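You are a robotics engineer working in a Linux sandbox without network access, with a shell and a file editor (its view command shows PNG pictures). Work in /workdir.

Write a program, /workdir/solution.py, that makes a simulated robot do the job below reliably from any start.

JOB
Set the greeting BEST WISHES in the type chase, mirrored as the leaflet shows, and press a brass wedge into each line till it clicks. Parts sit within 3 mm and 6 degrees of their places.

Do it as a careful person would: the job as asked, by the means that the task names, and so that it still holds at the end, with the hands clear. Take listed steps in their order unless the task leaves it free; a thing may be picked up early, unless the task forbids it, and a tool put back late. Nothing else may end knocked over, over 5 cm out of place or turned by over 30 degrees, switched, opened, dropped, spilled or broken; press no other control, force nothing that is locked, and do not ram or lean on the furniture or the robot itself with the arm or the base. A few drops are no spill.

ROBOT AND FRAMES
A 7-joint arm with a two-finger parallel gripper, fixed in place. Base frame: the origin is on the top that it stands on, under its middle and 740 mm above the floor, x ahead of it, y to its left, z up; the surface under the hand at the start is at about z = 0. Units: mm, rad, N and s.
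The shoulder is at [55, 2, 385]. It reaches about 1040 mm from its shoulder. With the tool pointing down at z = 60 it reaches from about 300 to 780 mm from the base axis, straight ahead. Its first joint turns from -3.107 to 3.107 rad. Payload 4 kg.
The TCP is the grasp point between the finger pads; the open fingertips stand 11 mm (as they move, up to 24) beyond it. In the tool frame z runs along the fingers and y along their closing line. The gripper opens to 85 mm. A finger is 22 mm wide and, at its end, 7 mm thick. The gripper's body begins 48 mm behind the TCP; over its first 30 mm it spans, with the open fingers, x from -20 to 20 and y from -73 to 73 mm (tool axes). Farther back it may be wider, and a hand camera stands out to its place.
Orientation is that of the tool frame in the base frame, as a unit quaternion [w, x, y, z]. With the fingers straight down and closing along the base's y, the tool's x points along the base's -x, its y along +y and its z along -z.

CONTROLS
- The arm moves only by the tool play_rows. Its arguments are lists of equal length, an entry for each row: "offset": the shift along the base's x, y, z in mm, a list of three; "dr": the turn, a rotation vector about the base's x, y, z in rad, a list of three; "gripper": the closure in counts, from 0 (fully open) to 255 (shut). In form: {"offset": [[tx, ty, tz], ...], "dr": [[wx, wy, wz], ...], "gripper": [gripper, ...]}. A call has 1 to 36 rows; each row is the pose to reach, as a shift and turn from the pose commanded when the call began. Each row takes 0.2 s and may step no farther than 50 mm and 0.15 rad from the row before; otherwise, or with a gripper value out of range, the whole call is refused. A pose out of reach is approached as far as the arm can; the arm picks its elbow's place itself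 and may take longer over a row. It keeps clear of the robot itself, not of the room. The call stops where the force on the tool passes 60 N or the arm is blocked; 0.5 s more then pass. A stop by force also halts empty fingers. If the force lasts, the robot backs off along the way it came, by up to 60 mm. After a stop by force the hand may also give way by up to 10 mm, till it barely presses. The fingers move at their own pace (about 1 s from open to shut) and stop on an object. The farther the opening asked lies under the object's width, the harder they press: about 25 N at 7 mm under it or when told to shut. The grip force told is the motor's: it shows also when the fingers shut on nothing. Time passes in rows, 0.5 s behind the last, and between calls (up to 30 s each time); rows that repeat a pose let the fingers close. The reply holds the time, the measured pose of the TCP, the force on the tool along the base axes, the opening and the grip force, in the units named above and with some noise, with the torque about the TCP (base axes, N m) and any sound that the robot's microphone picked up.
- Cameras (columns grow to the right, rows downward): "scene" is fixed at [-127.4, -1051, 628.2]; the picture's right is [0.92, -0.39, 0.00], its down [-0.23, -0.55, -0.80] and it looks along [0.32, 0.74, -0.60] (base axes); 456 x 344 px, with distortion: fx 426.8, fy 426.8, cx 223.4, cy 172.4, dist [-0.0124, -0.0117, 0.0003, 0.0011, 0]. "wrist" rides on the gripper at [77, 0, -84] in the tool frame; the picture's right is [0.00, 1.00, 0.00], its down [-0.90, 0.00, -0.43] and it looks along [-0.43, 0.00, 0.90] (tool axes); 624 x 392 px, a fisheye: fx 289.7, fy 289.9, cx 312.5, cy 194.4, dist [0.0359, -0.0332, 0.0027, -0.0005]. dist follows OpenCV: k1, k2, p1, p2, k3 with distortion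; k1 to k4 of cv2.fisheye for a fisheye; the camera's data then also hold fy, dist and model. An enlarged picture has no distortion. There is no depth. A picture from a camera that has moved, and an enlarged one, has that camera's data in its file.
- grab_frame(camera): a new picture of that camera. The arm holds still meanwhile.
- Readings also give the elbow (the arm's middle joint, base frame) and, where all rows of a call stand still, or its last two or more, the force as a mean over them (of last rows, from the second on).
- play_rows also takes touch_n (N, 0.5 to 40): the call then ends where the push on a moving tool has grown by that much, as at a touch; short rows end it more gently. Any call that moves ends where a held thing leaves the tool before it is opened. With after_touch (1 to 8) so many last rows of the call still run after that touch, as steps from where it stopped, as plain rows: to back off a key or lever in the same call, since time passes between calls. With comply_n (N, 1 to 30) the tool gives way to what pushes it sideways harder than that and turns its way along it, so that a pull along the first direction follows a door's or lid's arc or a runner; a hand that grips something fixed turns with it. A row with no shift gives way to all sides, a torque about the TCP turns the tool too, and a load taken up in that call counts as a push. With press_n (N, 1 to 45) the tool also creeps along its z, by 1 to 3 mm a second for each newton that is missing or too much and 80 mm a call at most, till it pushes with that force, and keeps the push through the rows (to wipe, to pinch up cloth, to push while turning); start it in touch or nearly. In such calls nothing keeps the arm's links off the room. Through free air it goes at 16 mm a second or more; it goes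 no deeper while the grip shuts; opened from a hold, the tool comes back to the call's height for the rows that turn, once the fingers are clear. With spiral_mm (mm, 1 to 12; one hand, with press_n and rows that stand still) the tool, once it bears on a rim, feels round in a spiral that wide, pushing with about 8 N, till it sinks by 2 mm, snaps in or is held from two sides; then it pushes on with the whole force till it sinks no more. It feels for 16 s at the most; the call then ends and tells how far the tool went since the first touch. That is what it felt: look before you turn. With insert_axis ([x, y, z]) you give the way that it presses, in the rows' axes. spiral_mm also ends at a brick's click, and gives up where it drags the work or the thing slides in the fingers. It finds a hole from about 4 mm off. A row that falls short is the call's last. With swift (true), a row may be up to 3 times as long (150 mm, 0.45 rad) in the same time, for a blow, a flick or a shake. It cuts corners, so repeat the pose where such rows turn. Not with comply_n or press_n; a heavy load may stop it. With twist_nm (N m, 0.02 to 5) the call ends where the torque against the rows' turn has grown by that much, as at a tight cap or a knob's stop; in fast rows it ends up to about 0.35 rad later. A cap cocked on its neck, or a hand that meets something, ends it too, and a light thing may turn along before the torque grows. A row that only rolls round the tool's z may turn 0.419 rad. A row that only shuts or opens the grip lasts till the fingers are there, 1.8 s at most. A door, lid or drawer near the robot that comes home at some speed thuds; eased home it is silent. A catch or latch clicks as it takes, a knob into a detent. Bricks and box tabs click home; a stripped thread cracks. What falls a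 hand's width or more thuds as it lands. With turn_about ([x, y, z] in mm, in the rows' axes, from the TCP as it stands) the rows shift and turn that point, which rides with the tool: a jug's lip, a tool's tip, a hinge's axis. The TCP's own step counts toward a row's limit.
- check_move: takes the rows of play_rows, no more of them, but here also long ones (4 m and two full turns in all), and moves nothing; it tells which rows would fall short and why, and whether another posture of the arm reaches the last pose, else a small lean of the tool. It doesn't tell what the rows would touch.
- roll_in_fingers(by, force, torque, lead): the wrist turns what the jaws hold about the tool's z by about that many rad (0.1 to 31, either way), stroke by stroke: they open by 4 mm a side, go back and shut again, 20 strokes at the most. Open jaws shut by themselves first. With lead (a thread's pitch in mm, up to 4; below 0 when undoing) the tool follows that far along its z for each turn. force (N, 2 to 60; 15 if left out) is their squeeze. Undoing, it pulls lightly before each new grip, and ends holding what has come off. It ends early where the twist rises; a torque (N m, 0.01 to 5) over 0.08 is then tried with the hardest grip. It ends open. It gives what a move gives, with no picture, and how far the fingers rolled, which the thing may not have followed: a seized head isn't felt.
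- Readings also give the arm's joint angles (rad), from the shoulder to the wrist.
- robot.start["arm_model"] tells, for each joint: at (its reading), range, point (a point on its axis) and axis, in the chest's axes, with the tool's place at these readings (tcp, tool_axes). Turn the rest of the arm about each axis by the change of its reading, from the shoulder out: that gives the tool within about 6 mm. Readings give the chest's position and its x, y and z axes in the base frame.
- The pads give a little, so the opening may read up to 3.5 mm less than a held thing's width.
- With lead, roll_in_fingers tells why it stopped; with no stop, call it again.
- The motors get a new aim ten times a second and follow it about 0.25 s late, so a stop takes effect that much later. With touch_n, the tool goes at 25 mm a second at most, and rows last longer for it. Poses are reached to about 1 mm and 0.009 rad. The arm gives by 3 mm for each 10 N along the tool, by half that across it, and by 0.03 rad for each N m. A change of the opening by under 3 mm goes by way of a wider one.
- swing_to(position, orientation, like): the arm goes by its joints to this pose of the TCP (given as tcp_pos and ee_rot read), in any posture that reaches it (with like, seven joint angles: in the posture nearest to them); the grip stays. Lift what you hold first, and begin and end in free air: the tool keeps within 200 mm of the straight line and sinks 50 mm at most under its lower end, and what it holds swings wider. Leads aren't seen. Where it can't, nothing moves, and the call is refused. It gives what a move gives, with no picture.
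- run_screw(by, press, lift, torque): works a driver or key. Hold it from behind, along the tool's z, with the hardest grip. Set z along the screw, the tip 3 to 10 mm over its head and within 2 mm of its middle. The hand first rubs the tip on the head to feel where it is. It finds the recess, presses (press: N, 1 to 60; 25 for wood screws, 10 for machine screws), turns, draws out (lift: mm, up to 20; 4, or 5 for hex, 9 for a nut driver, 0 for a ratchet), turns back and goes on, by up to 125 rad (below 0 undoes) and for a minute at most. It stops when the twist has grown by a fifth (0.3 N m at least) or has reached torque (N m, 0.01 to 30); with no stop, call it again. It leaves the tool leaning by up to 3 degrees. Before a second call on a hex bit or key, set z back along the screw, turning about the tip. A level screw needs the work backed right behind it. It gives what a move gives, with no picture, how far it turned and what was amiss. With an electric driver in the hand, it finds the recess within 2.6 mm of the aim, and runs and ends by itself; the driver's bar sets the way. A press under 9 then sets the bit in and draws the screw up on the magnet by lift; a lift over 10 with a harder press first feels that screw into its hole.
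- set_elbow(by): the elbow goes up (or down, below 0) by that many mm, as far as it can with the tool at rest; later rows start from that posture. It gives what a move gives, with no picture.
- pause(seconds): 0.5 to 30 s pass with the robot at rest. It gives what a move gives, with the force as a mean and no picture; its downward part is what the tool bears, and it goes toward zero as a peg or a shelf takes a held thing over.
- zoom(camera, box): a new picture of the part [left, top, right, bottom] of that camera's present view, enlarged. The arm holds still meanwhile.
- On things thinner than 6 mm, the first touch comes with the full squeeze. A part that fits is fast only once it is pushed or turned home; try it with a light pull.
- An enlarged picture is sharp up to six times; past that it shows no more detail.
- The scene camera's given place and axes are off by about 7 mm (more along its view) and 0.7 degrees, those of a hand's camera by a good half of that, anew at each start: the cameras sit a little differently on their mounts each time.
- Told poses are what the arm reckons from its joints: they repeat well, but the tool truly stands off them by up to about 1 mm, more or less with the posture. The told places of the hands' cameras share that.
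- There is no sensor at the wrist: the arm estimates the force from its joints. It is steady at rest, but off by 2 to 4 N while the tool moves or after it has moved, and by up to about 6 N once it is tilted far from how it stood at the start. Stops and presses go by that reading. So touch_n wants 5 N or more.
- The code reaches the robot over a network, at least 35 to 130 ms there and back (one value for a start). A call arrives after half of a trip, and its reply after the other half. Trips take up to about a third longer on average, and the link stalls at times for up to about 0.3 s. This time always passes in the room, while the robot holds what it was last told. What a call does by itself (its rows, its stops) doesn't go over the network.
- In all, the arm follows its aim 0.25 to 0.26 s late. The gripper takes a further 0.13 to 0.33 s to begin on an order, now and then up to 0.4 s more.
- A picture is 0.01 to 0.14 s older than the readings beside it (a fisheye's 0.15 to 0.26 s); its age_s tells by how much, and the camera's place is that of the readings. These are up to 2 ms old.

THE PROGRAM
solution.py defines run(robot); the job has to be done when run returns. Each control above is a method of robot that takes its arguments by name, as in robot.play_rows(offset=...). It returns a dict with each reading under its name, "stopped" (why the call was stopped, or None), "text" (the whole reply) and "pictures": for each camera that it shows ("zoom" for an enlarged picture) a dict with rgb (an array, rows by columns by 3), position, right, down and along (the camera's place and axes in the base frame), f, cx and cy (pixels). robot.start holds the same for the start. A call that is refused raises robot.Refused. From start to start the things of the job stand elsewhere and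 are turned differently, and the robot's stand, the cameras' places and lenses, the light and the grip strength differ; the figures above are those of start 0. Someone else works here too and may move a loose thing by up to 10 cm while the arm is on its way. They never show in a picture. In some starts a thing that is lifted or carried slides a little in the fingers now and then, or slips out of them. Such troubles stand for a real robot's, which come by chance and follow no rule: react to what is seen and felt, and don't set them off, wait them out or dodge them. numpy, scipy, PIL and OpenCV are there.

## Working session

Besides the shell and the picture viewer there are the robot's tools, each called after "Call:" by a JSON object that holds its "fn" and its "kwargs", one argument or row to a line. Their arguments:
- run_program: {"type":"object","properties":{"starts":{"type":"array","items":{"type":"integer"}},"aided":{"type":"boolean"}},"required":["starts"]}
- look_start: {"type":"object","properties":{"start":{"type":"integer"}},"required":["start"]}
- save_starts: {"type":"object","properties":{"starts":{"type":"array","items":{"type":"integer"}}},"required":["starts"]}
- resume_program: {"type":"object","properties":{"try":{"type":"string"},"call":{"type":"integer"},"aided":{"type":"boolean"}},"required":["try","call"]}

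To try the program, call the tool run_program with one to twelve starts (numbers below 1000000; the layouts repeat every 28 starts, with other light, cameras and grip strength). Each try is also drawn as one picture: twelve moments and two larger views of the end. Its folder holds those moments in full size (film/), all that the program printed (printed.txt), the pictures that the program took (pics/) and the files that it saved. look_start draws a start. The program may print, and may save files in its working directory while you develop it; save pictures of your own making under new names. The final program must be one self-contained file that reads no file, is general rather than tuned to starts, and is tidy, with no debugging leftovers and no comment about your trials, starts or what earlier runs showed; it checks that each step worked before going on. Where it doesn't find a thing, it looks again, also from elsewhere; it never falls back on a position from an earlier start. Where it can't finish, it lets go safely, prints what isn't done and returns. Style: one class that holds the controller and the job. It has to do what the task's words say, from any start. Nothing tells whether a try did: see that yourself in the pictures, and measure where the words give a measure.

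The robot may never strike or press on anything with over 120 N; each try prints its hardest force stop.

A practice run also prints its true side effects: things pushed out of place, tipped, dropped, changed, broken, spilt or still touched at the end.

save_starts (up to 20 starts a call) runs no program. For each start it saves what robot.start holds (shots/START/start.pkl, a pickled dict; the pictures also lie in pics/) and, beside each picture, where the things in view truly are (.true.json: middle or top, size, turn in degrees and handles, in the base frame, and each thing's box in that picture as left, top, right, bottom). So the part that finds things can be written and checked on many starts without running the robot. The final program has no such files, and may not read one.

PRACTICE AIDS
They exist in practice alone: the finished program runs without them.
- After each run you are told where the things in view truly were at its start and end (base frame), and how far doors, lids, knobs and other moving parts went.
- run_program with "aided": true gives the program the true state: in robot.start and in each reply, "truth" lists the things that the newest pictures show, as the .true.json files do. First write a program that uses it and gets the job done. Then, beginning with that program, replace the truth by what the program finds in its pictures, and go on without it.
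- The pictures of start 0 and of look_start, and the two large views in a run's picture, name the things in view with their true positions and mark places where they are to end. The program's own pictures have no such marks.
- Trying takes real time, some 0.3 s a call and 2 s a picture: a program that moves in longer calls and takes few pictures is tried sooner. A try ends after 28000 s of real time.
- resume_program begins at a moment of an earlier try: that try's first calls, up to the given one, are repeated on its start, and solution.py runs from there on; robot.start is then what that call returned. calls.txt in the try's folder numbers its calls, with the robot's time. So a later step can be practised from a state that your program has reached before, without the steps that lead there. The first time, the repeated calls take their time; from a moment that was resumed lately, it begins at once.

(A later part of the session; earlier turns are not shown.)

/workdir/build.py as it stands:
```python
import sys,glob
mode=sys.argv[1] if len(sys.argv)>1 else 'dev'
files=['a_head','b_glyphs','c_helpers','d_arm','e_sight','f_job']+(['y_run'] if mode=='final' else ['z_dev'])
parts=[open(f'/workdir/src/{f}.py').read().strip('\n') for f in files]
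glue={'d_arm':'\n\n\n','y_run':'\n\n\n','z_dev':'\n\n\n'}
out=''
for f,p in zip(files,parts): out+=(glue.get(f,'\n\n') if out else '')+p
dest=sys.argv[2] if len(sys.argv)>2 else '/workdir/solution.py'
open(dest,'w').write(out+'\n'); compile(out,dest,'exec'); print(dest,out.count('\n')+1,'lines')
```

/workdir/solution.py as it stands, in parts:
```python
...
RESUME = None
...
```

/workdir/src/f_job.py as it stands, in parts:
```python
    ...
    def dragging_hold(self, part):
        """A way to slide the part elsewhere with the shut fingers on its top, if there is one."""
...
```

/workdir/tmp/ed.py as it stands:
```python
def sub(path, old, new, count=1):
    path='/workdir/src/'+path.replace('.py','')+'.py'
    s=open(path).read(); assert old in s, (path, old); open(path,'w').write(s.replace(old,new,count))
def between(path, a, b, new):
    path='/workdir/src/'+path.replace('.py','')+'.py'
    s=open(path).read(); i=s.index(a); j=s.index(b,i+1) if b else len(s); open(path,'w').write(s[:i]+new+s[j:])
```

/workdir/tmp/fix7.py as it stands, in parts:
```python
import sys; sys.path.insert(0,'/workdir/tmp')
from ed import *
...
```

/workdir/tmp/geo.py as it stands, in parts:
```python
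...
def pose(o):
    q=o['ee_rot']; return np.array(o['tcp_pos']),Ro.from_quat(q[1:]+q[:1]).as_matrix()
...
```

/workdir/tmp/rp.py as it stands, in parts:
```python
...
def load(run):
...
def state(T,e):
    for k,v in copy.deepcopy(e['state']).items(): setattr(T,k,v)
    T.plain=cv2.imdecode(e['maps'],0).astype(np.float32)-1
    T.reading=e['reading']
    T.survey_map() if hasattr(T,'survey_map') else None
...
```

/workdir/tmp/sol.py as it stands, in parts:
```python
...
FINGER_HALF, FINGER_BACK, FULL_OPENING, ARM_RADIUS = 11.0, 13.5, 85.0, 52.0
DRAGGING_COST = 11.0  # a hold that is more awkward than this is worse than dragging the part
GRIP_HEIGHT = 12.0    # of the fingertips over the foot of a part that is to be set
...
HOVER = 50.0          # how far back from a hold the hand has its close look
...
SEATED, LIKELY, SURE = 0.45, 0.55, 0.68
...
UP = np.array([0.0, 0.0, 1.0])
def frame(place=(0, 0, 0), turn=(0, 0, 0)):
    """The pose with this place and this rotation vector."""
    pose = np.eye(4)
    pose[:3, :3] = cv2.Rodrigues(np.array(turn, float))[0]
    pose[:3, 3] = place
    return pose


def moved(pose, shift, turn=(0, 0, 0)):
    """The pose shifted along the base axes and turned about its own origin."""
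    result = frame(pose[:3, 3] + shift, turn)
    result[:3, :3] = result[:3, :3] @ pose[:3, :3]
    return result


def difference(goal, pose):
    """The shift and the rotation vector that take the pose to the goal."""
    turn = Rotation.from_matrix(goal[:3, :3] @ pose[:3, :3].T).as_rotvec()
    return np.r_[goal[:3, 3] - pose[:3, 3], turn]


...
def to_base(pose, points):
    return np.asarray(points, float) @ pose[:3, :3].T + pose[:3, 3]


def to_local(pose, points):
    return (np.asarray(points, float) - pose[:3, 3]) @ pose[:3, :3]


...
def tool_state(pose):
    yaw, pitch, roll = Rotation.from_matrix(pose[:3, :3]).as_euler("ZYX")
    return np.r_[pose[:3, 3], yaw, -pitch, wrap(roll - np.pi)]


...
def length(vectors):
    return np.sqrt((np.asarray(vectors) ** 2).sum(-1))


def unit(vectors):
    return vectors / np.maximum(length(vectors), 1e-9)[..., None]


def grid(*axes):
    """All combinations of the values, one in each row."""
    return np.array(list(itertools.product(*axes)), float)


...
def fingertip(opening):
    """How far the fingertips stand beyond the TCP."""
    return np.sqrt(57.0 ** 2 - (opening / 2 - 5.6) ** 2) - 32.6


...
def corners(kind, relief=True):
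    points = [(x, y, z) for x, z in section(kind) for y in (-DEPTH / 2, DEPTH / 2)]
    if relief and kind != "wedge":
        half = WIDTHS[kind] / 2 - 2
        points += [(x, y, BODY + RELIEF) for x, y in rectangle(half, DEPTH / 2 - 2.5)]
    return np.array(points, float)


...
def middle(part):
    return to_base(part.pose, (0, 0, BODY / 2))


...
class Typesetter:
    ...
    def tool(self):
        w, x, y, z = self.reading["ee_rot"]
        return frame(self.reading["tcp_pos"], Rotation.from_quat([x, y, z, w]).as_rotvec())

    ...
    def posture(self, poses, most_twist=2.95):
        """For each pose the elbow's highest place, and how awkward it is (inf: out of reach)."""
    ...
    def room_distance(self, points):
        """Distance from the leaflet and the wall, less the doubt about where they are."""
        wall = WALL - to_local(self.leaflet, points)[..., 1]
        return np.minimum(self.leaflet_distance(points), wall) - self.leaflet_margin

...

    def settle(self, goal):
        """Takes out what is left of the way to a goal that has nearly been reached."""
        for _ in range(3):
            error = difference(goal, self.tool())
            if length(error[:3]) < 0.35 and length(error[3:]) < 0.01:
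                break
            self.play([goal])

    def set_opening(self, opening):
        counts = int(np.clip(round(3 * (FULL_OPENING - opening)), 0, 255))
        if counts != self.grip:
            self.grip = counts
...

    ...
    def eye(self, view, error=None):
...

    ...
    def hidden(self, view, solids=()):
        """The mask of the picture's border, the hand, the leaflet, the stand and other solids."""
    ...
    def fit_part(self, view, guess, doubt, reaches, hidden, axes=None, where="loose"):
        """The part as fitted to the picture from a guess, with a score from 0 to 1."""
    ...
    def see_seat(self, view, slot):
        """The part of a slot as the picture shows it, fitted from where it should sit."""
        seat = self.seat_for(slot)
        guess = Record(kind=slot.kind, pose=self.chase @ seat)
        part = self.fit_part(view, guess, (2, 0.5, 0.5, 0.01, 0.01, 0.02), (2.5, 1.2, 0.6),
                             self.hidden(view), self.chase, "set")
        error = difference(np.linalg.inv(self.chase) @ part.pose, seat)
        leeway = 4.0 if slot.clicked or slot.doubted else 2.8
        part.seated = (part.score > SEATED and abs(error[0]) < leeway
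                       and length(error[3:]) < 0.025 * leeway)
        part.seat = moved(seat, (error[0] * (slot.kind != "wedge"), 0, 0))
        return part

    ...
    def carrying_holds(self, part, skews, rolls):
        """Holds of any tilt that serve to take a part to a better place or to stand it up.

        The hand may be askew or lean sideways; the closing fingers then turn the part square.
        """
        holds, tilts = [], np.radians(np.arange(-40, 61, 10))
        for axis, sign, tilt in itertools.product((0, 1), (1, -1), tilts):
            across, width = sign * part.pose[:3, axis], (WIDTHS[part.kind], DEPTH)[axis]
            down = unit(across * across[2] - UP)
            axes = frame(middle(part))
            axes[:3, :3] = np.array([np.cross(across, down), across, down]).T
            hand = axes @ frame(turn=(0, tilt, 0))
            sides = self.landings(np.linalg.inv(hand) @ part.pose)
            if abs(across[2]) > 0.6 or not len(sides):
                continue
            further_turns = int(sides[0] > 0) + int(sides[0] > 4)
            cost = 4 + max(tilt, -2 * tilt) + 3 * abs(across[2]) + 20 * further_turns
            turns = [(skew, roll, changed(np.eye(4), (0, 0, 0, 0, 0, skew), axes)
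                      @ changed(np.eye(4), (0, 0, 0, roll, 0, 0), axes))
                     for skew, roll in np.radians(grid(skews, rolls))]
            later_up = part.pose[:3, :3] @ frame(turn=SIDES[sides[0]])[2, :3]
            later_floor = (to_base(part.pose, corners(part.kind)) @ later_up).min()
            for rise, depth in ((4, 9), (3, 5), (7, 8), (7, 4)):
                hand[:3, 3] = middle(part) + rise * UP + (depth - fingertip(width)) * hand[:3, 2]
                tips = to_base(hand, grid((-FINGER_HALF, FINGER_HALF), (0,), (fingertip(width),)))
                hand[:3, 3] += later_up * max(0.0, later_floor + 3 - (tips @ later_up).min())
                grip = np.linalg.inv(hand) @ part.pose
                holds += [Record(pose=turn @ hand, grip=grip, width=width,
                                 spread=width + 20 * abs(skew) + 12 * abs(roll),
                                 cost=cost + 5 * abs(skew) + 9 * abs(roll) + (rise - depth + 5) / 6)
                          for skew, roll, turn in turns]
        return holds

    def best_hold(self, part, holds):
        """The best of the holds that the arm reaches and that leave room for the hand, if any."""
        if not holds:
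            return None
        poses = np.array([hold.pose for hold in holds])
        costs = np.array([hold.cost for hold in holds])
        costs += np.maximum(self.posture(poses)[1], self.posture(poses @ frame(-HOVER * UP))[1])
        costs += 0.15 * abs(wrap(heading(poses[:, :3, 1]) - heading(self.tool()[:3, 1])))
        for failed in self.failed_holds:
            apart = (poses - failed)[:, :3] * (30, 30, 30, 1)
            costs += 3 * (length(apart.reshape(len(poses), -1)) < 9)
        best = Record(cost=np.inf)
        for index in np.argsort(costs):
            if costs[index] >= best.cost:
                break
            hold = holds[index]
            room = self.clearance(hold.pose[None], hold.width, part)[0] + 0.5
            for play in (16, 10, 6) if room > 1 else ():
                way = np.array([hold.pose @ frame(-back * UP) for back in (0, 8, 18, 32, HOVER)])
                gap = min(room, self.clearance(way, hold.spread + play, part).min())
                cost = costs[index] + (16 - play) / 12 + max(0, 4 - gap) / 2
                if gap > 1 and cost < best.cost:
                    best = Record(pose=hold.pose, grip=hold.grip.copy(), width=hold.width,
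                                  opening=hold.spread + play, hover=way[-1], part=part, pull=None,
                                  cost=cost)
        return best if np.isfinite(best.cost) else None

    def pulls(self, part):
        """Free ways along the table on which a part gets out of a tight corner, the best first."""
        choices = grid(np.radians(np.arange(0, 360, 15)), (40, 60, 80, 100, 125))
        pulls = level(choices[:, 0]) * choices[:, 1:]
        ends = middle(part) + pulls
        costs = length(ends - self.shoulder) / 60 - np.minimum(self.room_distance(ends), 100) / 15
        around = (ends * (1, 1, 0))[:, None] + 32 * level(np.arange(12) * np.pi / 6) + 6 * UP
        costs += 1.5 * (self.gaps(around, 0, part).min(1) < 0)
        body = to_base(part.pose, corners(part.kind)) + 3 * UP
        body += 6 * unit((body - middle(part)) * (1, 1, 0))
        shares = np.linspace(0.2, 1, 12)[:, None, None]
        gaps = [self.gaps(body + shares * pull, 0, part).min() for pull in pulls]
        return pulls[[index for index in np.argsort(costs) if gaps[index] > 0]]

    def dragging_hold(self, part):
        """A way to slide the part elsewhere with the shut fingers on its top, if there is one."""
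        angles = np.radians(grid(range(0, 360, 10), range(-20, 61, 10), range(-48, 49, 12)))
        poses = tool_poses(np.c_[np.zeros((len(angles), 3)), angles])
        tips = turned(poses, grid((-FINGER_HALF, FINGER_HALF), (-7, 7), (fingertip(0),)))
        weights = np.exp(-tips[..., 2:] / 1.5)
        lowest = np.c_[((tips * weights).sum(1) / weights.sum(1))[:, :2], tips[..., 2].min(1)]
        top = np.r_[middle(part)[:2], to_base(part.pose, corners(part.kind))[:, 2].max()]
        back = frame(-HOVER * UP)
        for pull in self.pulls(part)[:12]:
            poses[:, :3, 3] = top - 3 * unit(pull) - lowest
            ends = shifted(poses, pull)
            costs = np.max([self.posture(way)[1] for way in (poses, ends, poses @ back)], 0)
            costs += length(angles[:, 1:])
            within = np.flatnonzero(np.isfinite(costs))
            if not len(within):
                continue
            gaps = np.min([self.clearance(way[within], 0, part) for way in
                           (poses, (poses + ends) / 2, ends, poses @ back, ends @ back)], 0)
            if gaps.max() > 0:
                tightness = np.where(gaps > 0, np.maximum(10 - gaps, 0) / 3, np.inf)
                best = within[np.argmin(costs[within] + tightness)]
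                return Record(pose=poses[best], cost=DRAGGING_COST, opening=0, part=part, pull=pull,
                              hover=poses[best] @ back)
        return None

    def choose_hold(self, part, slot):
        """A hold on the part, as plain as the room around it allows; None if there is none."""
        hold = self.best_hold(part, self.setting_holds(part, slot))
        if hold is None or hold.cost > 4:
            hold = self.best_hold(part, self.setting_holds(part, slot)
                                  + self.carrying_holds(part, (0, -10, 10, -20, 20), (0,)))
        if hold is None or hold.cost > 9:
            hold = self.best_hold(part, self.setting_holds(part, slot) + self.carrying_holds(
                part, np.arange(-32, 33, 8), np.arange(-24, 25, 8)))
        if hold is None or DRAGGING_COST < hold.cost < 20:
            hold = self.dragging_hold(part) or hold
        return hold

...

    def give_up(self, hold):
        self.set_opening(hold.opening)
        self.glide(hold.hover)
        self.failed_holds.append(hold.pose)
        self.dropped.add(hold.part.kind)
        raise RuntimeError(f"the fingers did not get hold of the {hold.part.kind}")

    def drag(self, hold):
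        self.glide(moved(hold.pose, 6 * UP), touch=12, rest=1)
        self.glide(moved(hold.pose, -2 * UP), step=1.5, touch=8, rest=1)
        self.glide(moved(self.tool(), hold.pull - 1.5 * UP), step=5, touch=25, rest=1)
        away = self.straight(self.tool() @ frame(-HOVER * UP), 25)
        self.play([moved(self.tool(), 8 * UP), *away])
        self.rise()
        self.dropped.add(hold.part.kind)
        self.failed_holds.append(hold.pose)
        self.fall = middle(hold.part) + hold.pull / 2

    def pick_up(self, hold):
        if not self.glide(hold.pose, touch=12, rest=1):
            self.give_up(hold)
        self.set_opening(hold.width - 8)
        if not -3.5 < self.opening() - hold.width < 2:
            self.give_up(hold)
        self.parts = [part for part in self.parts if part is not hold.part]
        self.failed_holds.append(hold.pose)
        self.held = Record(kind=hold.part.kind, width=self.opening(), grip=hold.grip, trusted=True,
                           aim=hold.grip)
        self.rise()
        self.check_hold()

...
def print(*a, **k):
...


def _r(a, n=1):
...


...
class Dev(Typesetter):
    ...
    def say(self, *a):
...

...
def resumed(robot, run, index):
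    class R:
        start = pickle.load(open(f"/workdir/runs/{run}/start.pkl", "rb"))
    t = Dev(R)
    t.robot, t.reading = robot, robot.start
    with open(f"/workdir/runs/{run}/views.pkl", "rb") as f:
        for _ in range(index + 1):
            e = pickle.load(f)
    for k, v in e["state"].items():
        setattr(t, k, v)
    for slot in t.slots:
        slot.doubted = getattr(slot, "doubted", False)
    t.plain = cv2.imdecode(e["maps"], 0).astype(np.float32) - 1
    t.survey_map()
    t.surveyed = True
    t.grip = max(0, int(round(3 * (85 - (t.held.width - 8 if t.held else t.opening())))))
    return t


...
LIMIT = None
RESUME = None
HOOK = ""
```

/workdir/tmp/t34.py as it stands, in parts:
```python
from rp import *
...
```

```bash
cd /workdir && cat > tmp/fix8.py <<'E'
import sys; sys.path.insert(0,'/workdir/tmp')
from ed import *
# a part that is held askew reads wider
sub('f_job','''        if not -3.5 < self.opening() - hold.width < 2:
''','''        if not hold.width - 3.5 < self.opening() < hold.spread + 2:
''')
sub('f_job','''        self.held = Record(kind=hold.part.kind, width=self.opening(), grip=hold.grip, trusted=True,
                           aim=hold.grip)
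''','''        self.held = Record(kind=hold.part.kind, width=min(self.opening(), hold.width + 0.3),
                           grip=hold.grip, aim=hold.grip, trusted=True)
''')
sub('f_job','''                    best = Record(pose=hold.pose, grip=hold.grip.copy(), width=hold.width,
                                  opening=hold.spread + play, hover=way[-1], part=part, pull=None,
                                  cost=cost)
''','''                    best = Record(pose=hold.pose, grip=hold.grip.copy(), width=hold.width,
                                  spread=hold.spread, opening=hold.spread + play, hover=way[-1],
                                  part=part, pull=None, cost=cost)
''')
sub('f_job','part, np.arange(-32, 33, 8), np.arange(-24, 25, 8)))','part, np.arange(-48, 49, 8), np.arange(-24, 25, 8)))')
# several starts for the seat fit
between('e_sight','''        guess = Record(kind=slot.kind, pose=self.chase @ seat)
''','''        error = difference(np.linalg.inv(self.chase) @ part.pose, seat)''','''        hidden, part = self.hidden(view), Record(score=-1.0)
        for shift in (0, -1.8, 1.8):
            if part.score < SURE:
                guess = Record(kind=slot.kind, pose=self.chase @ moved(seat, (shift, 0, 0)))
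                fit = self.fit_part(view, guess, (2, 0.5, 0.5, 0.01, 0.01, 0.02), (2.5, 1.2, 0.6),
                                    hidden, self.chase, "set")
                part = max(part, fit, key=lambda fit: fit.score)
''')
sub('z_dev','''    def drag(self, hold):''','''    def give_up(self, hold):
        self.say("  give up: opening", self.opening(), "width", hold.width, "spread", round(hold.spread, 1), "F", self.reading["ft_force"], "off", _r(difference(self.tool(), hold.pose)[:3]))
        super().give_up(hold)

    def rise(self):
        before = self.opening()
        super().rise()
        if self.held and abs(before - self.held.width) > 0.3:
            self.say("  askew: opening", before, "->", self.opening())

    def drag(self, hold):''')
sub('z_dev','''        slot.doubted = getattr(slot, "doubted", False)
''','''        slot.doubted = getattr(slot, "doubted", False)
        slot.sought = getattr(slot, "sought", False)
''')
E
python3 tmp/fix8.py && python3 build.py dev tmp/sol.py && (cd tmp; python3 t34.py) && python3 build.py dev && sed -i 's/^RESUME = None/RESUME = ("023_start39", 128)/' solution.py && cat >> solution.py <<'E'
HOOK = """
def stop(self, slot): self.setbacks = 100; self.finished = True; self.held = None
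Dev.set_part = stop
"""
E
```

```text
tmp/sol.py 2174 lines
108 ['attempt', 'step', 'set_part'] (624, 624)
   0.8712637132580229 0.8394628656354933 0.7835672986426089
110 ['step', 'set_part', 'check_seats'] (624, 624)
   0.8834185268281058 0.7610164081296003 0.7152819602625132
112 ['step', 'set_part', 'check_seats'] (624, 624)
   0.8195674979914688 0.7514274894788887 0.680267060532338
114 ['step', 'set_part', 'check_seats'] (624, 624)
   0.8428930441533902 0.7911956855930293 0.726390482674154
121 ['attempt', 'step', 'scan'] (624, 624)
   0.7815733207582568 0.8383278634533603 0.7411374588772826
122 ['fetch', 'fetch', 'confirm'] (624, 624)
   0.8854523383447074 0.8769548422967794 0.8252011510323026
125 ['attempt', 'step', 'set_part'] (624, 624)
   0.8662926109369546 0.836146278166098 0.7782418226225116
/workdir/solution.py 2174 lines
```

Call:
{"fn": "resume_program", "kwargs": {
  "try": "023_start39",
  "call": 396
}}

```text
start 39: the program ran to its end; ended at 794 s after 166 calls; force stops 0; side effects: gt sort14 is still touched; picture: runs/024_start39/film.png
truly, at the start (base frame, mm): type chase middle [227.0, -466.0, 10.0], turned -82.0 degrees; flower block middle [225.0, -177.0, 16.0], turned 29.0 degrees; letter b block middle [109.0, -752.0, 16.0], turned 31.0 degrees; letter e block middle [79.0, -440.0, 12.0], turned 129.0 degrees; letter s block middle [241.0, -663.0, 16.0], turned 138.0 degrees; letter t block middle [345.0, -187.0, 12.0], turned -140.0 degrees; flower block middle [124.0, -479.0, 12.0], turned -50.0 degrees; letter w block middle [225.0, -312.0, 16.0], turned 117.0 degrees; letter i block middle [26.0, -674.0, 16.0], turned 13.0 degrees; letter s block middle [-5.0, -478.0, 12.0], turned 18.0 degrees; letter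 h block middle [251.0, -92.0, 12.0], turned 141.0 degrees; letter e block middle [432.0, -717.0, 12.0], turned 43.0 degrees; letter s block middle [121.0, -431.0, 12.0], turned 17.0 degrees; brass wedge middle [142.0, -242.0, 15.0], turned -118.0 degrees; brass wedge middle [-37.0, -424.0, 11.0], turned 153.0 degrees; letter r block middle [100.0, -666.0, 16.0], turned -78.0 degrees
truly, at the end (base frame, mm): type chase middle [227.0, -466.0, 10.0], turned -82.0 degrees; flower block middle [245.0, -425.0, 22.0], turned 98.0 degrees; letter b block middle [255.0, -498.0, 22.0], turned -82.0 degrees; letter e block middle [252.0, -480.0, 22.0], turned -82.0 degrees; letter s block middle [241.0, -663.0, 16.0], turned 138.0 degrees; letter t block middle [248.0, -445.0, 22.0], turned -82.0 degrees; flower block middle [257.0, -517.0, 22.0], turned -82.0 degrees; letter w block middle [212.0, -519.0, 22.0], turned -82.0 degrees; letter i block middle [209.0, -498.0, 22.0], turned 98.0 degrees; letter s block middle [208.0, -484.0, 22.0], turned -82.0 degrees; letter h block middle [205.0, -465.0, 22.0], turned -82.0 degrees; letter e block middle [121.0, -559.0, 57.0], turned 15.0 degrees; letter s block middle [250.0, -463.0, 22.0], turned -82.0 degrees; brass wedge middle [142.0, -242.0, 15.0], turned -118.0 degrees; brass wedge middle [242.0, -407.0, 21.0], turned 98.0 degrees; letter r block middle [100.0, -666.0, 16.0], turned -78.0 degrees
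END setbacks 100 open 3
```

```bash
cd /workdir && cut -c1-190 runs/024_start39/dev.txt
```

```text
[538s #1] pick E [416.8, -746.1, 8.6] yaw -137.5 tilt 90.1 score 0.76 cost 32.1 open 48 tool [-125.0, 0.0, 24.0]
[542s #1]   give up: opening 16.3 width 24.0 spread 31.8 F [0.1, 0.2, 1.0] off [0.4, -0.7, 2.3]
Setback: the fingers did not get hold of the E
[557s #3] pick E [419.4, -749.0, 8.5] yaw 163.3 tilt 90.1 score 0.74 cost 34.0 open 60 tool [-85.0, 19.0, 17.0]
[562s #3]   give up: opening 16.6 width 24.0 spread 44.1 F [-0.8, -0.3, 3.5] off [1.0, -1.7, 4.8]
Setback: the fingers did not get hold of the E
[575s #4] pick E [427.9, -756.1, 8.6] yaw -177.9 tilt 90.0 score 0.73 cost 32.2 open 48 tool [-135.0, -0.0, 24.0]
[580s #4]   give up: opening 15.9 width 24.0 spread 31.8 F [0.2, -0.8, 1.9] off [0.2, -0.8, 2.3]
Setback: the fingers did not get hold of the E
[597s #6] pick E [433.8, -760.7, 8.5] yaw 149.2 tilt 90.1 score 0.75 cost 34.7 open 45 tool [-135.0, -0.0, 24.0]
[601s #6]   give up: opening 15.9 width 24.0 spread 29.0 F [1.4, -0.2, 1.8] off [0.2, 0.4, 2.1]
Setback: the fingers did not get hold of the E
Setback: the E is not where it was
[631s #14] drag E [435.9, -763.6, 8.7] yaw 163.6 tilt 90.1 pull [-125.0, 0.0, 0.0] tool [-80.0, 30.0, 24.0]
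[658s #23] pick E [411.6, -764.2, 8.6] yaw 154.8 tilt 90.0 score 0.74 cost 31.5 open 45 tool [-133.0, -0.0, 24.0]
[662s #23]   give up: opening 14.1 width 24.0 spread 29.0 F [-0.5, 0.3, 2.4] off [0.5, -0.9, 2.5]
Setback: the fingers did not get hold of the E
[680s #25] pick E [415.8, -768.8, 8.6] yaw 165.7 tilt 90.1 score 0.75 cost 32.2 open 48 tool [-143.0, -0.0, 24.0]
[684s #25]   give up: opening 15.9 width 24.0 spread 31.8 F [1.1, -0.3, 3.3] off [-0.4, -0.5, 2.2]
Setback: the fingers did not get hold of the E
Setback: the E is not where it was
[712s #35] drag E [418.6, -772.7, 8.6] yaw -178.8 tilt 90.2 pull [-100.0, 0.0, 0.0] tool [-60.0, 30.0, 0.0]
[736s #45] pick E [407.1, -784.4, 8.6] yaw 120.6 tilt 90.0 score 0.73 cost 10.5 open 57 tool [-30.0, 50.0, -0.0]
[741s #45]   askew: opening 31.1 -> 31.1
[741s #45] put_down E
[741s #46]   hold False [0.0, 0.0, 0.0] [0.0, 0.0, 0.0] w 31.1
[746s #48]   hold False [0.0, 0.0, 0.0] [0.0, 0.0, 0.0] w 31.1
[750s #48]   ! stopped in row 3: touch None F [-1.5, 0.7, 2.8] at [138.8, -565.5, 33.2] w 31.1  ['step', 'put_down', 'put_down', 'glide']
[765s #50] pick E [118.8, -557.1, 11.7] yaw -9.9 tilt 90.1 score 0.68 cost 9.1 open 45 tool [-132.0, -30.0, -0.0]
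[771s #50] put_down E
[771s #51]   hold True [-1.0, 0.9, -3.1] [0.2, -2.5, -0.0] w 17.8
[788s #54] pick E [121.2, -560.4, -0.2] yaw 14.7 tilt 0.1 score 0.78 cost 0.2 open 40 tool [15.0, -0.0, -0.0]
Not done: the E in line 2 is not in its place
Not done: the S in line 2 is not in its place
Not done: the wedge in line 2 is not in its place
[794s #54] END setbacks 100 open 3 cpu 45
```

```bash
cd /workdir && for d in runs/0*/; do if grep -qs "drag" $d/dev.txt; then echo $d; grep -A2 " drag " $d/dev.txt | cut -c1-140 | head -6; fi; done; cd tmp; cat > t37.py <<'E'
from rp import *
T,L=load('023_start39')
for i in (120,):
    state(T,L[i])
    part=min([p for p in T.parts if p.kind=='E'],key=lambda p:length(middle(p)-(420,-750,0)))
    pulls=T.pulls(part); orig=T.pulls
    for pull in pulls[:30]:
        T.pulls=lambda p: pull[None]
        h=T.dragging_hold(part); end=middle(part)+pull
        print(R_(pull,0),R_(to_local(T.leaflet,end)[:2],0),round(length(end-T.shoulder)),h and R_(np.degrees(tool_state(h.pose)[3:]),0), h and R_(T.posture(h.pose[None])[1]))
    T.pulls=orig
    for p in T.parts: print(p.kind,R_(to_local(T.leaflet,middle(p)),0))
E
python3 t37.py
```

```text
runs/012_start19/
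[378s #112] drag E [668.7, 593.5, -0.1] yaw 19.5 tilt 0.2 pull [62.5, -108.3, 0.0] tool [10.0, 20.0, 48.0]
[403s #121] pick E [725.0, 484.0, -0.0] yaw 23.9 tilt 0.1 score 0.8 cost 5.1 open 40 tool [24.0, 30.0, 0.0]
[408s #121] put_down E
runs/012_start27/
[465s #133] drag E [506.7, -698.7, -0.2] yaw 120.8 tilt 0.2 pull [-70.7, -70.7, 0.0] tool [-110.0, 10.0, 48.0]
[493s #140] pick E [435.3, -763.2, -0.0] yaw 124.4 tilt 0.1 score 0.85 cost 5.2 open 40 tool [-56.0, 30.0, -0.0]
[499s #140] put_down E
runs/014_start11/
[695s #166] drag E [432.9, -716.7, -0.2] yaw 43.4 tilt 0.3 pull [-96.6, -25.9, 0.0] tool [-90.0, 10.0, 48.0]
[737s #176] pick E [361.2, -733.6, -0.1] yaw 41.4 tilt 0.0 score 0.83 cost 6.8 open 35 tool [-52.0, 20.0, 9.0]
[743s #176] put_down E
runs/017_start31/
[94s #78] drag B [526.9, -727.7, -0.2] yaw -84.6 tilt 0.2 pull [-70.7, -70.7, 0.0] tool [-120.0, 10.0, 48.0]
[118s #87] pick B [470.2, -788.0, -0.1] yaw -76.9 tilt 0.2 score 0.82 cost 5.1 open 40 tool [-77.0, 40.0, 0.0]
[124s #87] put_down B
runs/017_start53/
[509s #133] drag wedge [537.3, -706.8, -0.1] yaw 68.6 tilt 0.4 pull [-56.6, -56.6, 0.0] tool [-120.0, 10.0, 36.0]
Setback: the wedge is not where it was
[557s #147] drag wedge [525.6, -705.0, 6.8] yaw 158.9 tilt 90.0 pull [-40.0, -69.3, 0.0] tool [-110.0, 20.0, 48.0]
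[587s #154] pick wedge [485.8, -771.2, 7.0] yaw 9.1 tilt 90.2 score 0.81 cost 28.6 open 45 tool [-82.0, 40.0, 0.0]
Setback: the fingers did not get hold of the wedge
runs/023_start39/
[507s #121] drag E [432.5, -717.6, -0.2] yaw 43.4 tilt 0.3 pull [-30.0, -52.0, 0.0] tool [-90.0, 20.0, 48.0]
[533s #129] pick E [416.8, -746.2, 8.6] yaw -142.7 tilt 90.1 score 0.76 cost 32.1 open 48 tool [-125.0, 0.0, 24.0]
Setback: the fingers did not get hold of the E
--
[590s #140] drag E [426.6, -752.9, 8.7] yaw -176.0 tilt 90.2 pull [-100.0, 0.0, 0.0] tool [-70.0, 30.0, 24.0]
[615s #148] pick E [405.0, -751.3, 8.6] yaw -178.1 tilt 90.0 score 0.74 cost 31.4 open 45 tool [-125.0, -0.0, 24.0]
runs/024_start39/
[631s #14] drag E [435.9, -763.6, 8.7] yaw 163.6 tilt 90.1 pull [-125.0, 0.0, 0.0] tool [-80.0, 30.0, 24.0]
[658s #23] pick E [411.6, -764.2, 8.6] yaw 154.8 tilt 90.0 score 0.74 cost 31.5 open 45 tool [-133.0, -0.0, 24.0]
[662s #23]   give up: opening 14.1 width 24.0 spread 29.0 F [-0.5, 0.3, 2.4] off [0.5, -0.9, 2.5]
--
[712s #35] drag E [418.6, -772.7, 8.6] yaw -178.8 tilt 90.2 pull [-100.0, 0.0, 0.0] tool [-60.0, 30.0, 0.0]
[736s #45] pick E [407.1, -784.4, 8.6] yaw 120.6 tilt 90.0 score 0.73 cost 10.5 open 57 tool [-30.0, 50.0, -0.0]
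[-87.0, -50.0, 0.0] [318.0, 26.0] 901 None None
[-108.0, -63.0, 0.0] [332.0, 5.0] 905 None None
[-57.0, -57.0, 0.0] [323.0, 57.0] 916 None None
[-71.0, -71.0, 0.0] [338.0, 43.0] 923 None None
[-121.0, -32.0, 0.0] [302.0, -9.0] 875 None None
[-40.0, -69.0, 0.0] [334.0, 74.0] 933 None None
[-88.0, -88.0, 0.0] [356.0, 27.0] 933 None None
[-69.0, -40.0, 0.0] [307.0, 43.0] 898 None None
[-30.0, -52.0, 0.0] [317.0, 83.0] 922 [-90.0, 20.0, 48.0] [0.0]
[-42.0, -42.0, 0.0] [308.0, 70.0] 909 None None
[-50.0, -87.0, 0.0] [352.0, 65.0] 944 None None
[-97.0, -26.0, 0.0] [294.0, 15.0] 877 [-90.0, 10.0, 48.0] [0.5]
[-52.0, -30.0, 0.0] [296.0, 60.0] 896 None None
[-20.0, -35.0, 0.0] [299.0, 92.0] 911 [-90.0, 20.0, 48.0] [0.0]
[-77.0, -21.0, 0.0] [288.0, 34.0] 879 [-90.0, 10.0, 48.0] [0.5]
[-28.0, -28.0, 0.0] [293.0, 83.0] 903 None None
[-63.0, -108.0, 0.0] [375.0, 54.0] 958 None None
[-26.0, -97.0, 0.0] [361.0, 90.0] 961 None None
[-21.0, -77.0, 0.0] [341.0, 94.0] 947 None None
[-16.0, -58.0, 0.0] [322.0, 98.0] 932 None None
[-10.0, -39.0, 0.0] [302.0, 102.0] 918 [-90.0, 20.0, 48.0] [0.0]
[-35.0, -20.0, 0.0] [285.0, 77.0] 894 [-90.0, 10.0, 48.0] [0.4]
[-58.0, -16.0, 0.0] [282.0, 53.0] 881 [-80.0, 20.0, 48.0] [0.7]
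[-125.0, 0.0, 0.0] [270.0, -15.0] 846 [-80.0, 20.0, 48.0] [0.8]
[-100.0, 0.0, 0.0] [269.0, 10.0] 854 [-80.0, 20.0, 48.0] [0.8]
[-39.0, -10.0, 0.0] [276.0, 72.0] 884 [-80.0, 20.0, 48.0] [0.7]
[-80.0, 0.0, 0.0] [268.0, 30.0] 861 [-80.0, 20.0, 48.0] [0.8]
[-0.0, -40.0, 0.0] [303.0, 112.0] 924 [-90.0, 20.0, 48.0] [0.0]
[-32.0, -121.0, 0.0] [385.0, 84.0] 979 None None
[-60.0, 0.0, 0.0] [266.0, 50.0] 868 [-80.0, 20.0, 48.0] [0.8]
A [-239.0, -202.0, 14.0]
wedge [-195.0, -205.0, 14.0]
E [263.0, 110.0, 10.0]
S [220.0, -84.0, 14.0]
None [761.0, -118.0, 11.0]
None [684.0, -144.0, 11.0]
None [461.0, -32.0, 11.0]
R [229.0, -224.0, 14.0]
```

```bash
cd /workdir && cat > tmp/fix9.py <<'E'
import sys; sys.path.insert(0,'/workdir/tmp')
from ed import *
sub('f_job','''        costs = length(ends - self.shoulder) / 60 - np.minimum(self.room_distance(ends), 100) / 15
''','''        costs = (length(ends - self.shoulder) / 40 - np.minimum(self.room_distance(ends), 80) / 15
                 + np.maximum(to_local(self.leaflet, ends)[:, 1], 0) / 30)
''')
sub('f_job','''"""A way to slide the part elsewhere with the shut fingers on its top, if there is one."""''',
 '''"""A way to slide the part elsewhere, the shut fingers hooked behind it or on its top."""''')
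sub('f_job','''        back = frame(-HOVER * UP)
        for pull in self.pulls(part)[:12]:
            poses[:, :3, 3] = top - 3 * unit(pull) - lowest
''','''        back, half = frame(-HOVER * UP), np.ptp(corners(part.kind), axis=0) / 2
        for pull, (behind, below) in itertools.product(self.pulls(part)[:16], ((3, 3), (-4, 0))):
            rim = 1 / (abs(unit(pull) @ part.pose[:3, :3]) / half).max()
            poses[:, :3, 3] = top - (rim + behind) * unit(pull) - below * UP - lowest
''')
sub('f_job','''                holds += [Record(pose=turn @ hand, grip=grip, width=width,
                                 spread=width + 20 * abs(skew) + 12 * abs(roll),
                                 cost=cost + 5 * abs(skew) + 9 * abs(roll) + (rise - depth + 5) / 6)
                          for skew, roll, turn in turns]
''','''                pads = to_base(hand, grid((0,), (-width / 2, width / 2), (fingertip(width),)))
                holds += [Record(pose=turn @ hand, grip=grip, width=width,
                                 spread=width + 20 * abs(skew) + 12 * abs(roll),
                                 cost=cost + 5 * abs(skew) + 9 * abs(roll) + (rise - depth + 5) / 6)
                          for skew, roll, turn in turns if to_base(turn, pads)[:, 2].max() < top - 5]
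''')
sub('f_job','''        holds, tilts = [], np.radians(np.arange(-40, 61, 10))
''','''        holds, tilts = [], np.radians(np.arange(-40, 61, 10))
        top = to_base(part.pose, corners(part.kind, relief=False))[:, 2].max()
''')
sub('f_job','''        if hold is None or DRAGGING_COST < hold.cost < 20:
''','''        if hold is None or hold.cost % REGRIP_COST > DRAGGING_COST:
''')
sub('f_job','''3 * abs(across[2]) + 20 * further_turns''','''3 * abs(across[2]) + REGRIP_COST * further_turns''')
sub('a_head','''DRAGGING_COST = 11.0  #''','''REGRIP_COST = 20.0    # of each further hold that it takes to stand a part up
DRAGGING_COST = 11.0  #''')
sub('f_job','''            self.give_up(hold)
        self.set_opening(hold.width - 8)
''','''            self.give_up(hold)
        self.settle(hold.pose, within=1.2)
        self.set_opening(hold.width - 8)
''')
sub('d_arm','def settle(self, goal):','def settle(self, goal, within=0.35):')
sub('d_arm','if length(error[:3]) < 0.35 and length(error[3:]) < 0.01:','if length(error[:3]) < within and length(error[3:]) < within / 35:')
E
python3 tmp/fix9.py && python3 build.py dev tmp/sol.py && cd tmp && grep -n "def corners" -A10 ../src/c_helpers.py && cat > t38.py <<'E'
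from rp import *
def desc(h): return None if h is None else (round(float(h.cost),1),R_(np.degrees(tool_state(h.pose)[3:]),0),round(h.opening),None if h.pull is None else R_(h.pull,0),R_(h.pose[:3,3]-middle(h.part)))
for run,idx,kind,near in (('023_start39',(120,129,130,140,148,174,197,219,253),'E',(420,-750,0)),('023_start50',(116,),'E',(511,-639,0)),('017_start31',(77,),'B',(527,-727,0)),('017_start53',(132,146,153),'wedge',(530,-705,0))):
    T,L=load(run)
    for i in idx:
        state(T,L[i])
        for s in T.slots: s.sought=False
        part=min([p for p in T.parts if p.kind==kind],key=lambda p:length(middle(p)-near))
        slot=[s for s in T.slots if s.kind==kind and s.seat is None][0]
        t=time.time(); print(run,i,P_(part.pose),desc(T.choose_hold(part,slot)),round(time.time()-t,1))
E
python3 t38.py
```

```text
tmp/sol.py 2180 lines
115:def corners(kind, relief=True):
116-    points = [(x, y, z) for x, z in section(kind) for y in (-DEPTH / 2, DEPTH / 2)]
117-    if relief and kind != "wedge":
118-        half = WIDTHS[kind] / 2 - 2
119-        points += [(x, y, BODY + RELIEF) for x, y in rectangle(half, DEPTH / 2 - 2.5)]
120-    return np.array(points, float)
121-
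122-
123-def resting(kind, turn, place):
124-    """The pose of a part that is turned like this pose and rests with its middle over the place."""
125-    points = to_base(turn, corners(kind))
023_start39 120 [432.6, -717.7, -0.1] yaw 43.4 tilt 0.1 (11.0, [-90.0, 10.0, 48.0], 0, [-97.0, -26.0, 0.0], [-7.5, -4.0, 35.5]) 7.2
023_start39 129 [416.8, -746.2, 8.6] yaw -142.7 tilt 90.1 (11.0, [-80.0, 30.0, 36.0], 0, [-100.0, 0.0, 0.0], [10.4, 0.7, 31.7]) 1.5
023_start39 130 [420.2, -747.8, 8.6] yaw -177.9 tilt 90.0 (11.0, [-70.0, 30.0, 24.0], 0, [-100.0, 0.0, 0.0], [13.0, 1.3, 32.8]) 1.3
023_start39 140 [426.6, -752.9, 8.7] yaw -176.0 tilt 90.2 (11.0, [-60.0, 40.0, 24.0], 0, [-121.0, 32.0, 0.0], [8.0, 0.3, 32.0]) 1.3
023_start39 148 [405.0, -751.3, 8.6] yaw -178.1 tilt 90.0 (11.0, [-110.0, 10.0, 36.0], 0, [-97.0, 26.0, 0.0], [5.4, -6.0, 30.9]) 1.4
023_start39 174 [404.7, -777.7, 8.6] yaw -43.9 tilt 90.0 (11.0, [-80.0, 30.0, 12.0], 0, [-97.0, 26.0, 0.0], [16.8, -2.0, 33.0]) 0.8
023_start39 197 [392.2, -790.6, 8.6] yaw 129.2 tilt 90.0 (10.8, [-28.0, 50.0, -0.0], 57, None, [-16.0, 8.4, 17.3]) 0.2
023_start39 219 [374.2, -786.7, 8.5] yaw -142.5 tilt 89.8 (10.7, [-27.0, 50.0, -0.0], 57, None, [-15.9, 8.3, 17.3]) 0.2
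023_start39 253 [362.3, -788.1, 8.7] yaw 41.5 tilt 90.0 (10.6, [-29.0, 50.0, -0.0], 57, None, [-15.7, 8.8, 17.3]) 0.2
023_start50 116 [510.2, -637.7, -0.1] yaw 136.5 tilt 0.2 (7.3, [-63.0, 10.0, -0.0], 47, None, [-1.1, 2.4, 18.8]) 0.2
017_start31 77 [525.9, -728.1, -0.1] yaw -84.6 tilt 0.2 (11.0, [-110.0, 10.0, 48.0], 0, [-30.0, -52.0, 0.0], [-7.0, 12.0, 32.5]) 2.3
017_start53 132 [537.6, -707.1, -0.2] yaw 68.2 tilt 0.2 (11.0, [-110.0, 10.0, 36.0], 0, [-42.0, -42.0, 0.0], [-2.3, 5.6, 32.7]) 2.7
017_start53 146 [524.6, -704.9, 6.9] yaw 155.1 tilt 90.0 (11.0, [-100.0, 20.0, 36.0], 0, [-20.0, -35.0, 0.0], [-2.0, 11.1, 30.1]) 0.9
017_start53 153 [486.0, -771.3, 6.9] yaw 11.4 tilt 90.2 (11.0, [-70.0, 40.0, 0.0], 0, [20.0, 35.0, 0.0], [-9.2, -5.1, 29.6]) 0.6
```

```bash
cd /workdir && cat > tmp/fix10.py <<'E'
import sys; sys.path.insert(0,'/workdir/tmp')
from ed import *
sub('f_job','''                pads = to_base(hand, grid((0,), (-width / 2, width / 2), (fingertip(width),)))
''','''                pads = to_base(hand, grid((-6 * np.sign(tilt),), (-width / 2, width / 2),
                                          (fingertip(width),)))
''')
E
python3 tmp/fix10.py; python3 build.py dev tmp/sol.py; cd tmp; cat > t37.py <<'E'
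from rp import *
# which tip corner is lower for positive tilt
h=np.eye(4); down=-UP; across=np.array([0,1.,0]); h[:3,:3]=np.array([np.cross(across,down),across,down]).T
print('tool x up-component at +tilt',(h@frame(turn=(0,.5,0)))[2,0])
for run,i,kind,near in (('017_start31',77,'B',(527,-727,0)),('017_start53',132,'wedge',(530,-705,0)),('017_start53',153,'wedge',(486,-771,0))):
    T,L=load(run); state(T,L[i]); print(run,i)
    part=min([p for p in T.parts if p.kind==kind],key=lambda p:length(middle(p)-near))
    print(R_(to_local(T.leaflet,middle(part)),0),round(length(middle(part)-T.shoulder)))
    pulls=T.pulls(part); orig=T.pulls
    for pull in pulls[:14]:
        T.pulls=lambda p: pull[None]
        h=T.dragging_hold(part); end=middle(part)+pull
        print(R_(pull,0),R_(to_local(T.leaflet,end)[:2],0),round(length(end-T.shoulder)),h and R_(np.degrees(tool_state(h.pose)[3:]),0))
    T.pulls=orig
    print([(p.kind,R_(to_local(T.leaflet,middle(p))[:2],0)) for p in T.parts if length(middle(p)-middle(part))<200])
E
python3 t37.py; python3 t38.py | tail -5
```

```text
tmp/sol.py 2181 lines
tool x up-component at +tilt 0.479425538604203
017_start31 77
[243.0, 30.0, 10.0] 942
[-30.0, -52.0, 0.0] [294.0, -3.0] 969 [-110.0, 10.0, 48.0]
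[-40.0, -69.0, 0.0] [311.0, -13.0] 978 [-110.0, 10.0, 48.0]
[-16.0, -58.0, 0.0] [301.0, 12.0] 980 [-110.0, 10.0, 48.0]
[-21.0, -77.0, 0.0] [320.0, 6.0] 993 [-110.0, 20.0, 48.0]
[-26.0, -97.0, 0.0] [339.0, -0.0] 1007 [-110.0, 20.0, 48.0]
[-28.0, -28.0, 0.0] [271.0, 0.0] 951 [-100.0, 10.0, 48.0]
[-20.0, -35.0, 0.0] [277.0, 8.0] 960 [-100.0, 10.0, 48.0]
[-57.0, -57.0, 0.0] [298.0, -29.0] 961 [-110.0, 10.0, 48.0]
[-0.0, -60.0, 0.0] [303.0, 27.0] 989 [-110.0, 10.0, 48.0]
[-71.0, -71.0, 0.0] [311.0, -44.0] 967 [-110.0, 10.0, 48.0]
[-10.0, -39.0, 0.0] [282.0, 18.0] 967 [-110.0, 10.0, 48.0]
[-88.0, -88.0, 0.0] [328.0, -62.0] 974 [-110.0, 10.0, 48.0]
[-0.0, -80.0, 0.0] [323.0, 26.0] 1005 [-110.0, 20.0, 48.0]
[-42.0, -42.0, 0.0] [284.0, -15.0] 956 [-110.0, 10.0, 48.0]
[('wedge', [189.0, -146.0]), ('B', [243.0, 30.0]), ('S', [112.0, -116.0])]
017_start53 132
[253.0, 37.0, 10.0] 932
[-42.0, -42.0, 0.0] [295.0, -5.0] 944 [-110.0, 10.0, 36.0]
[-40.0, -69.0, 0.0] [322.0, -3.0] 967 [-110.0, 10.0, 48.0]
[-30.0, -52.0, 0.0] [305.0, 7.0] 958 [-110.0, 10.0, 48.0]
[-50.0, -87.0, 0.0] [339.0, -13.0] 976 [-110.0, 10.0, 48.0]
[-63.0, -108.0, 0.0] [361.0, -25.0] 989 [-120.0, 10.0, 48.0]
[-28.0, -28.0, 0.0] [281.0, 9.0] 940 [-110.0, 10.0, 36.0]
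[-20.0, -35.0, 0.0] [287.0, 17.0] 949 [-110.0, 10.0, 36.0]
[-35.0, -20.0, 0.0] [273.0, 2.0] 930 [-110.0, 10.0, 36.0]
[-16.0, -58.0, 0.0] [311.0, 22.0] 969 [-110.0, 10.0, 48.0]
[-21.0, -77.0, 0.0] [330.0, 16.0] 982 [-110.0, 10.0, 48.0]
[-10.0, -39.0, 0.0] [291.0, 27.0] 956 [-110.0, 10.0, 48.0]
[-39.0, -10.0, 0.0] [263.0, -2.0] 921 [-110.0, 10.0, 36.0]
[-57.0, -57.0, 0.0] [309.0, -20.0] 949 [-110.0, 10.0, 48.0]
[-26.0, -97.0, 0.0] [349.0, 11.0] 995 [-120.0, 10.0, 48.0]
[('wedge', [253.0, 37.0])]
017_start53 153
[327.0, -19.0, 7.0] 965
[20.0, 35.0, 0.0] [292.0, 1.0] 946 [-70.0, 40.0, 0.0]
[28.0, 28.0, 0.0] [298.0, 9.0] 955 [-60.0, 40.0, -12.0]
[35.0, 20.0, 0.0] [306.0, 16.0] 964 [-50.0, 40.0, 0.0]
[-0.0, -40.0, 0.0] [367.0, -19.0] 997 [-80.0, 50.0, 0.0]
[16.0, 58.0, 0.0] [269.0, -3.0] 926 [-120.0, 10.0, 48.0]
[39.0, 10.0, 0.0] [316.0, 20.0] 974 [-50.0, 40.0, 0.0]
[10.0, -39.0, 0.0] [365.0, -8.0] 1001 [-80.0, 50.0, 0.0]
[20.0, -35.0, 0.0] [361.0, 1.0] 1002 [-80.0, 50.0, 0.0]
[52.0, 30.0, 0.0] [296.0, 33.0] 965 [-100.0, 30.0, 24.0]
[30.0, 52.0, 0.0] [274.0, 11.0] 937 [-140.0, 20.0, 36.0]
[40.0, 0.0, 0.0] [326.0, 21.0] 983 [-100.0, 30.0, 36.0]
[28.0, -28.0, 0.0] [355.0, 10.0] 1000 [-40.0, 50.0, 0.0]
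[42.0, 42.0, 0.0] [284.0, 24.0] 951 [-120.0, 10.0, 48.0]
[39.0, -10.0, 0.0] [337.0, 20.0] 990 [-100.0, 30.0, 36.0]
[('wedge', [327.0, -19.0])]
023_start50 116 [510.2, -637.7, -0.1] yaw 136.5 tilt 0.2 (7.3, [-63.0, 10.0, -0.0], 47, None, [-1.1, 2.4, 18.8]) 0.2
017_start31 77 [525.9, -728.1, -0.1] yaw -84.6 tilt 0.2 (11.0, [-110.0, 10.0, 48.0], 0, [-30.0, -52.0, 0.0], [-7.0, 12.0, 32.5]) 3.2
017_start53 132 [537.6, -707.1, -0.2] yaw 68.2 tilt 0.2 (11.0, [-110.0, 10.0, 36.0], 0, [-42.0, -42.0, 0.0], [-2.3, 5.6, 32.7]) 3.2
017_start53 146 [524.6, -704.9, 6.9] yaw 155.1 tilt 90.0 (11.0, [-100.0, 20.0, 36.0], 0, [-20.0, -35.0, 0.0], [-2.0, 11.1, 30.1]) 1.6
017_start53 153 [486.0, -771.3, 6.9] yaw 11.4 tilt 90.2 (28.4, [-82.0, 40.0, 0.0], 51, None, [-1.4, 9.6, 21.5]) 0.6
```

```bash
cd /workdir && python3 - <<'E'
import sys; sys.path.insert(0,'/workdir/tmp')
from ed import *
sub('f_job','np.minimum(self.room_distance(ends), 80) / 15','np.minimum(self.room_distance(ends), 100) / 15')
E
cat > tmp/mk.sh <<'E'
#!/bin/bash
# mk.sh RUN VIEW : dev build that resumes at that view and stops at the next set_part; prints the call number
cd /workdir; python3 build.py dev >/dev/null
sed -i "s/^RESUME = None/RESUME = (\"$1\", $2)/" solution.py
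cat >> solution.py <<'F'
HOOK = """
def stop(self, slot): self.setbacks += 100; self.finished = True; self.held = None
Dev.set_part = stop
"""
F
grep -E "zoom|grab_frame" runs/$1/calls.txt | sed -n "$(($2+1))p"
E
chmod +x tmp/mk.sh; awk 'length>100' src/[a-fy]*.py; tmp/mk.sh 023_start39 120
```

```text
                          for skew, roll, turn in turns if to_base(turn, pads)[:, 2].max() < top - 5]
378 498.8 s zoom
```

Call:
{"fn": "resume_program", "kwargs": {
  "try": "023_start39",
  "call": 378
}}

```text
start 39: the program ran to its end; ended at 577 s after 38 calls; force stops 0; side effects: gt sort14 is still touched; picture: runs/025_start39/film.png
truly, at the start (base frame, mm): type chase middle [227.0, -466.0, 10.0], turned -82.0 degrees; flower block middle [225.0, -177.0, 16.0], turned 29.0 degrees; letter b block middle [109.0, -752.0, 16.0], turned 31.0 degrees; letter e block middle [79.0, -440.0, 12.0], turned 129.0 degrees; letter s block middle [241.0, -663.0, 16.0], turned 138.0 degrees; letter t block middle [345.0, -187.0, 12.0], turned -140.0 degrees; flower block middle [124.0, -479.0, 12.0], turned -50.0 degrees; letter w block middle [225.0, -312.0, 16.0], turned 117.0 degrees; letter i block middle [26.0, -674.0, 16.0], turned 13.0 degrees; letter s block middle [-5.0, -478.0, 12.0], turned 18.0 degrees; letter h block middle [251.0, -92.0, 12.0], turned 141.0 degrees; letter e block middle [432.0, -717.0, 12.0], turned 43.0 degrees; letter s block middle [121.0, -431.0, 12.0], turned 17.0 degrees; brass wedge middle [142.0, -242.0, 15.0], turned -118.0 degrees; brass wedge middle [-37.0, -424.0, 11.0], turned 153.0 degrees; letter r block middle [100.0, -666.0, 16.0], turned -78.0 degrees
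truly, at the end (base frame, mm): type chase middle [227.0, -466.0, 10.0], turned -82.0 degrees; flower block middle [245.0, -425.0, 22.0], turned 98.0 degrees; letter b block middle [255.0, -498.0, 22.0], turned -82.0 degrees; letter e block middle [252.0, -480.0, 22.0], turned -82.0 degrees; letter s block middle [241.0, -663.0, 16.0], turned 138.0 degrees; letter t block middle [248.0, -445.0, 22.0], turned -82.0 degrees; flower block middle [257.0, -517.0, 22.0], turned -82.0 degrees; letter w block middle [212.0, -519.0, 22.0], turned -82.0 degrees; letter i block middle [209.0, -498.0, 22.0], turned 98.0 degrees; letter s block middle [208.0, -484.0, 22.0], turned -82.0 degrees; letter h block middle [205.0, -465.0, 22.0], turned -82.0 degrees; letter e block middle [121.0, -560.0, 56.0], turned 45.0 degrees; letter s block middle [250.0, -463.0, 22.0], turned -82.0 degrees; brass wedge middle [142.0, -242.0, 15.0], turned -118.0 degrees; brass wedge middle [242.0, -407.0, 21.0], turned 98.0 degrees; letter r block middle [100.0, -666.0, 16.0], turned -78.0 degrees
END setbacks 100 open 3
```

```bash
cd /workdir && cut -c1-190 runs/025_start39/dev.txt; tmp/mk.sh 023_start39 128
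```

```text
[522s #1] drag E [432.5, -717.2, -0.2] yaw 42.4 tilt 0.2 pull [-96.6, -25.9, 0.0] tool [-90.0, 10.0, 48.0]
[550s #8] pick E [391.4, -726.8, -0.0] yaw 45.1 tilt 0.1 score 0.82 cost 10.5 open 40 tool [-59.0, 19.0, 17.0]
[556s #8] put_down E
[571s #12] pick E [120.8, -560.0, -0.1] yaw 44.8 tilt 0.5 score 0.78 cost 0.2 open 40 tool [45.0, -0.0, 0.0]
Not done: the E in line 2 is not in its place
Not done: the S in line 2 is not in its place
Not done: the wedge in line 2 is not in its place
[577s #12] END setbacks 100 open 3 cpu 28
396 530.8 s zoom
```

Call:
{"fn": "resume_program", "kwargs": {
  "try": "023_start39",
  "call": 396
}}

```text
start 39: the program ran to its end; ended at 638 s after 68 calls; force stops 0; side effects: gt sort14 is still touched; picture: runs/026_start39/film.png
truly, at the start (base frame, mm): type chase middle [227.0, -466.0, 10.0], turned -82.0 degrees; flower block middle [225.0, -177.0, 16.0], turned 29.0 degrees; letter b block middle [109.0, -752.0, 16.0], turned 31.0 degrees; letter e block middle [79.0, -440.0, 12.0], turned 129.0 degrees; letter s block middle [241.0, -663.0, 16.0], turned 138.0 degrees; letter t block middle [345.0, -187.0, 12.0], turned -140.0 degrees; flower block middle [124.0, -479.0, 12.0], turned -50.0 degrees; letter w block middle [225.0, -312.0, 16.0], turned 117.0 degrees; letter i block middle [26.0, -674.0, 16.0], turned 13.0 degrees; letter s block middle [-5.0, -478.0, 12.0], turned 18.0 degrees; letter h block middle [251.0, -92.0, 12.0], turned 141.0 degrees; letter e block middle [432.0, -717.0, 12.0], turned 43.0 degrees; letter s block middle [121.0, -431.0, 12.0], turned 17.0 degrees; brass wedge middle [142.0, -242.0, 15.0], turned -118.0 degrees; brass wedge middle [-37.0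, -424.0, 11.0], turned 153.0 degrees; letter r block middle [100.0, -666.0, 16.0], turned -78.0 degrees
truly, at the end (base frame, mm): type chase middle [227.0, -466.0, 10.0], turned -82.0 degrees; flower block middle [245.0, -425.0, 22.0], turned 98.0 degrees; letter b block middle [255.0, -498.0, 22.0], turned -82.0 degrees; letter e block middle [252.0, -480.0, 22.0], turned -82.0 degrees; letter s block middle [241.0, -663.0, 16.0], turned 138.0 degrees; letter t block middle [248.0, -445.0, 22.0], turned -82.0 degrees; flower block middle [257.0, -517.0, 22.0], turned -82.0 degrees; letter w block middle [212.0, -519.0, 22.0], turned -82.0 degrees; letter i block middle [209.0, -498.0, 22.0], turned 98.0 degrees; letter s block middle [208.0, -484.0, 22.0], turned -82.0 degrees; letter h block middle [205.0, -465.0, 22.0], turned -82.0 degrees; letter e block middle [121.0, -538.0, 56.0], turned 119.0 degrees; letter s block middle [250.0, -463.0, 22.0], turned -82.0 degrees; brass wedge middle [142.0, -242.0, 15.0], turned -118.0 degrees; brass wedge middle [242.0, -407.0, 21.0], turned 98.0 degrees; letter r block middle [100.0, -666.0, 16.0], turned -78.0 degrees
END setbacks 101 open 3
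```

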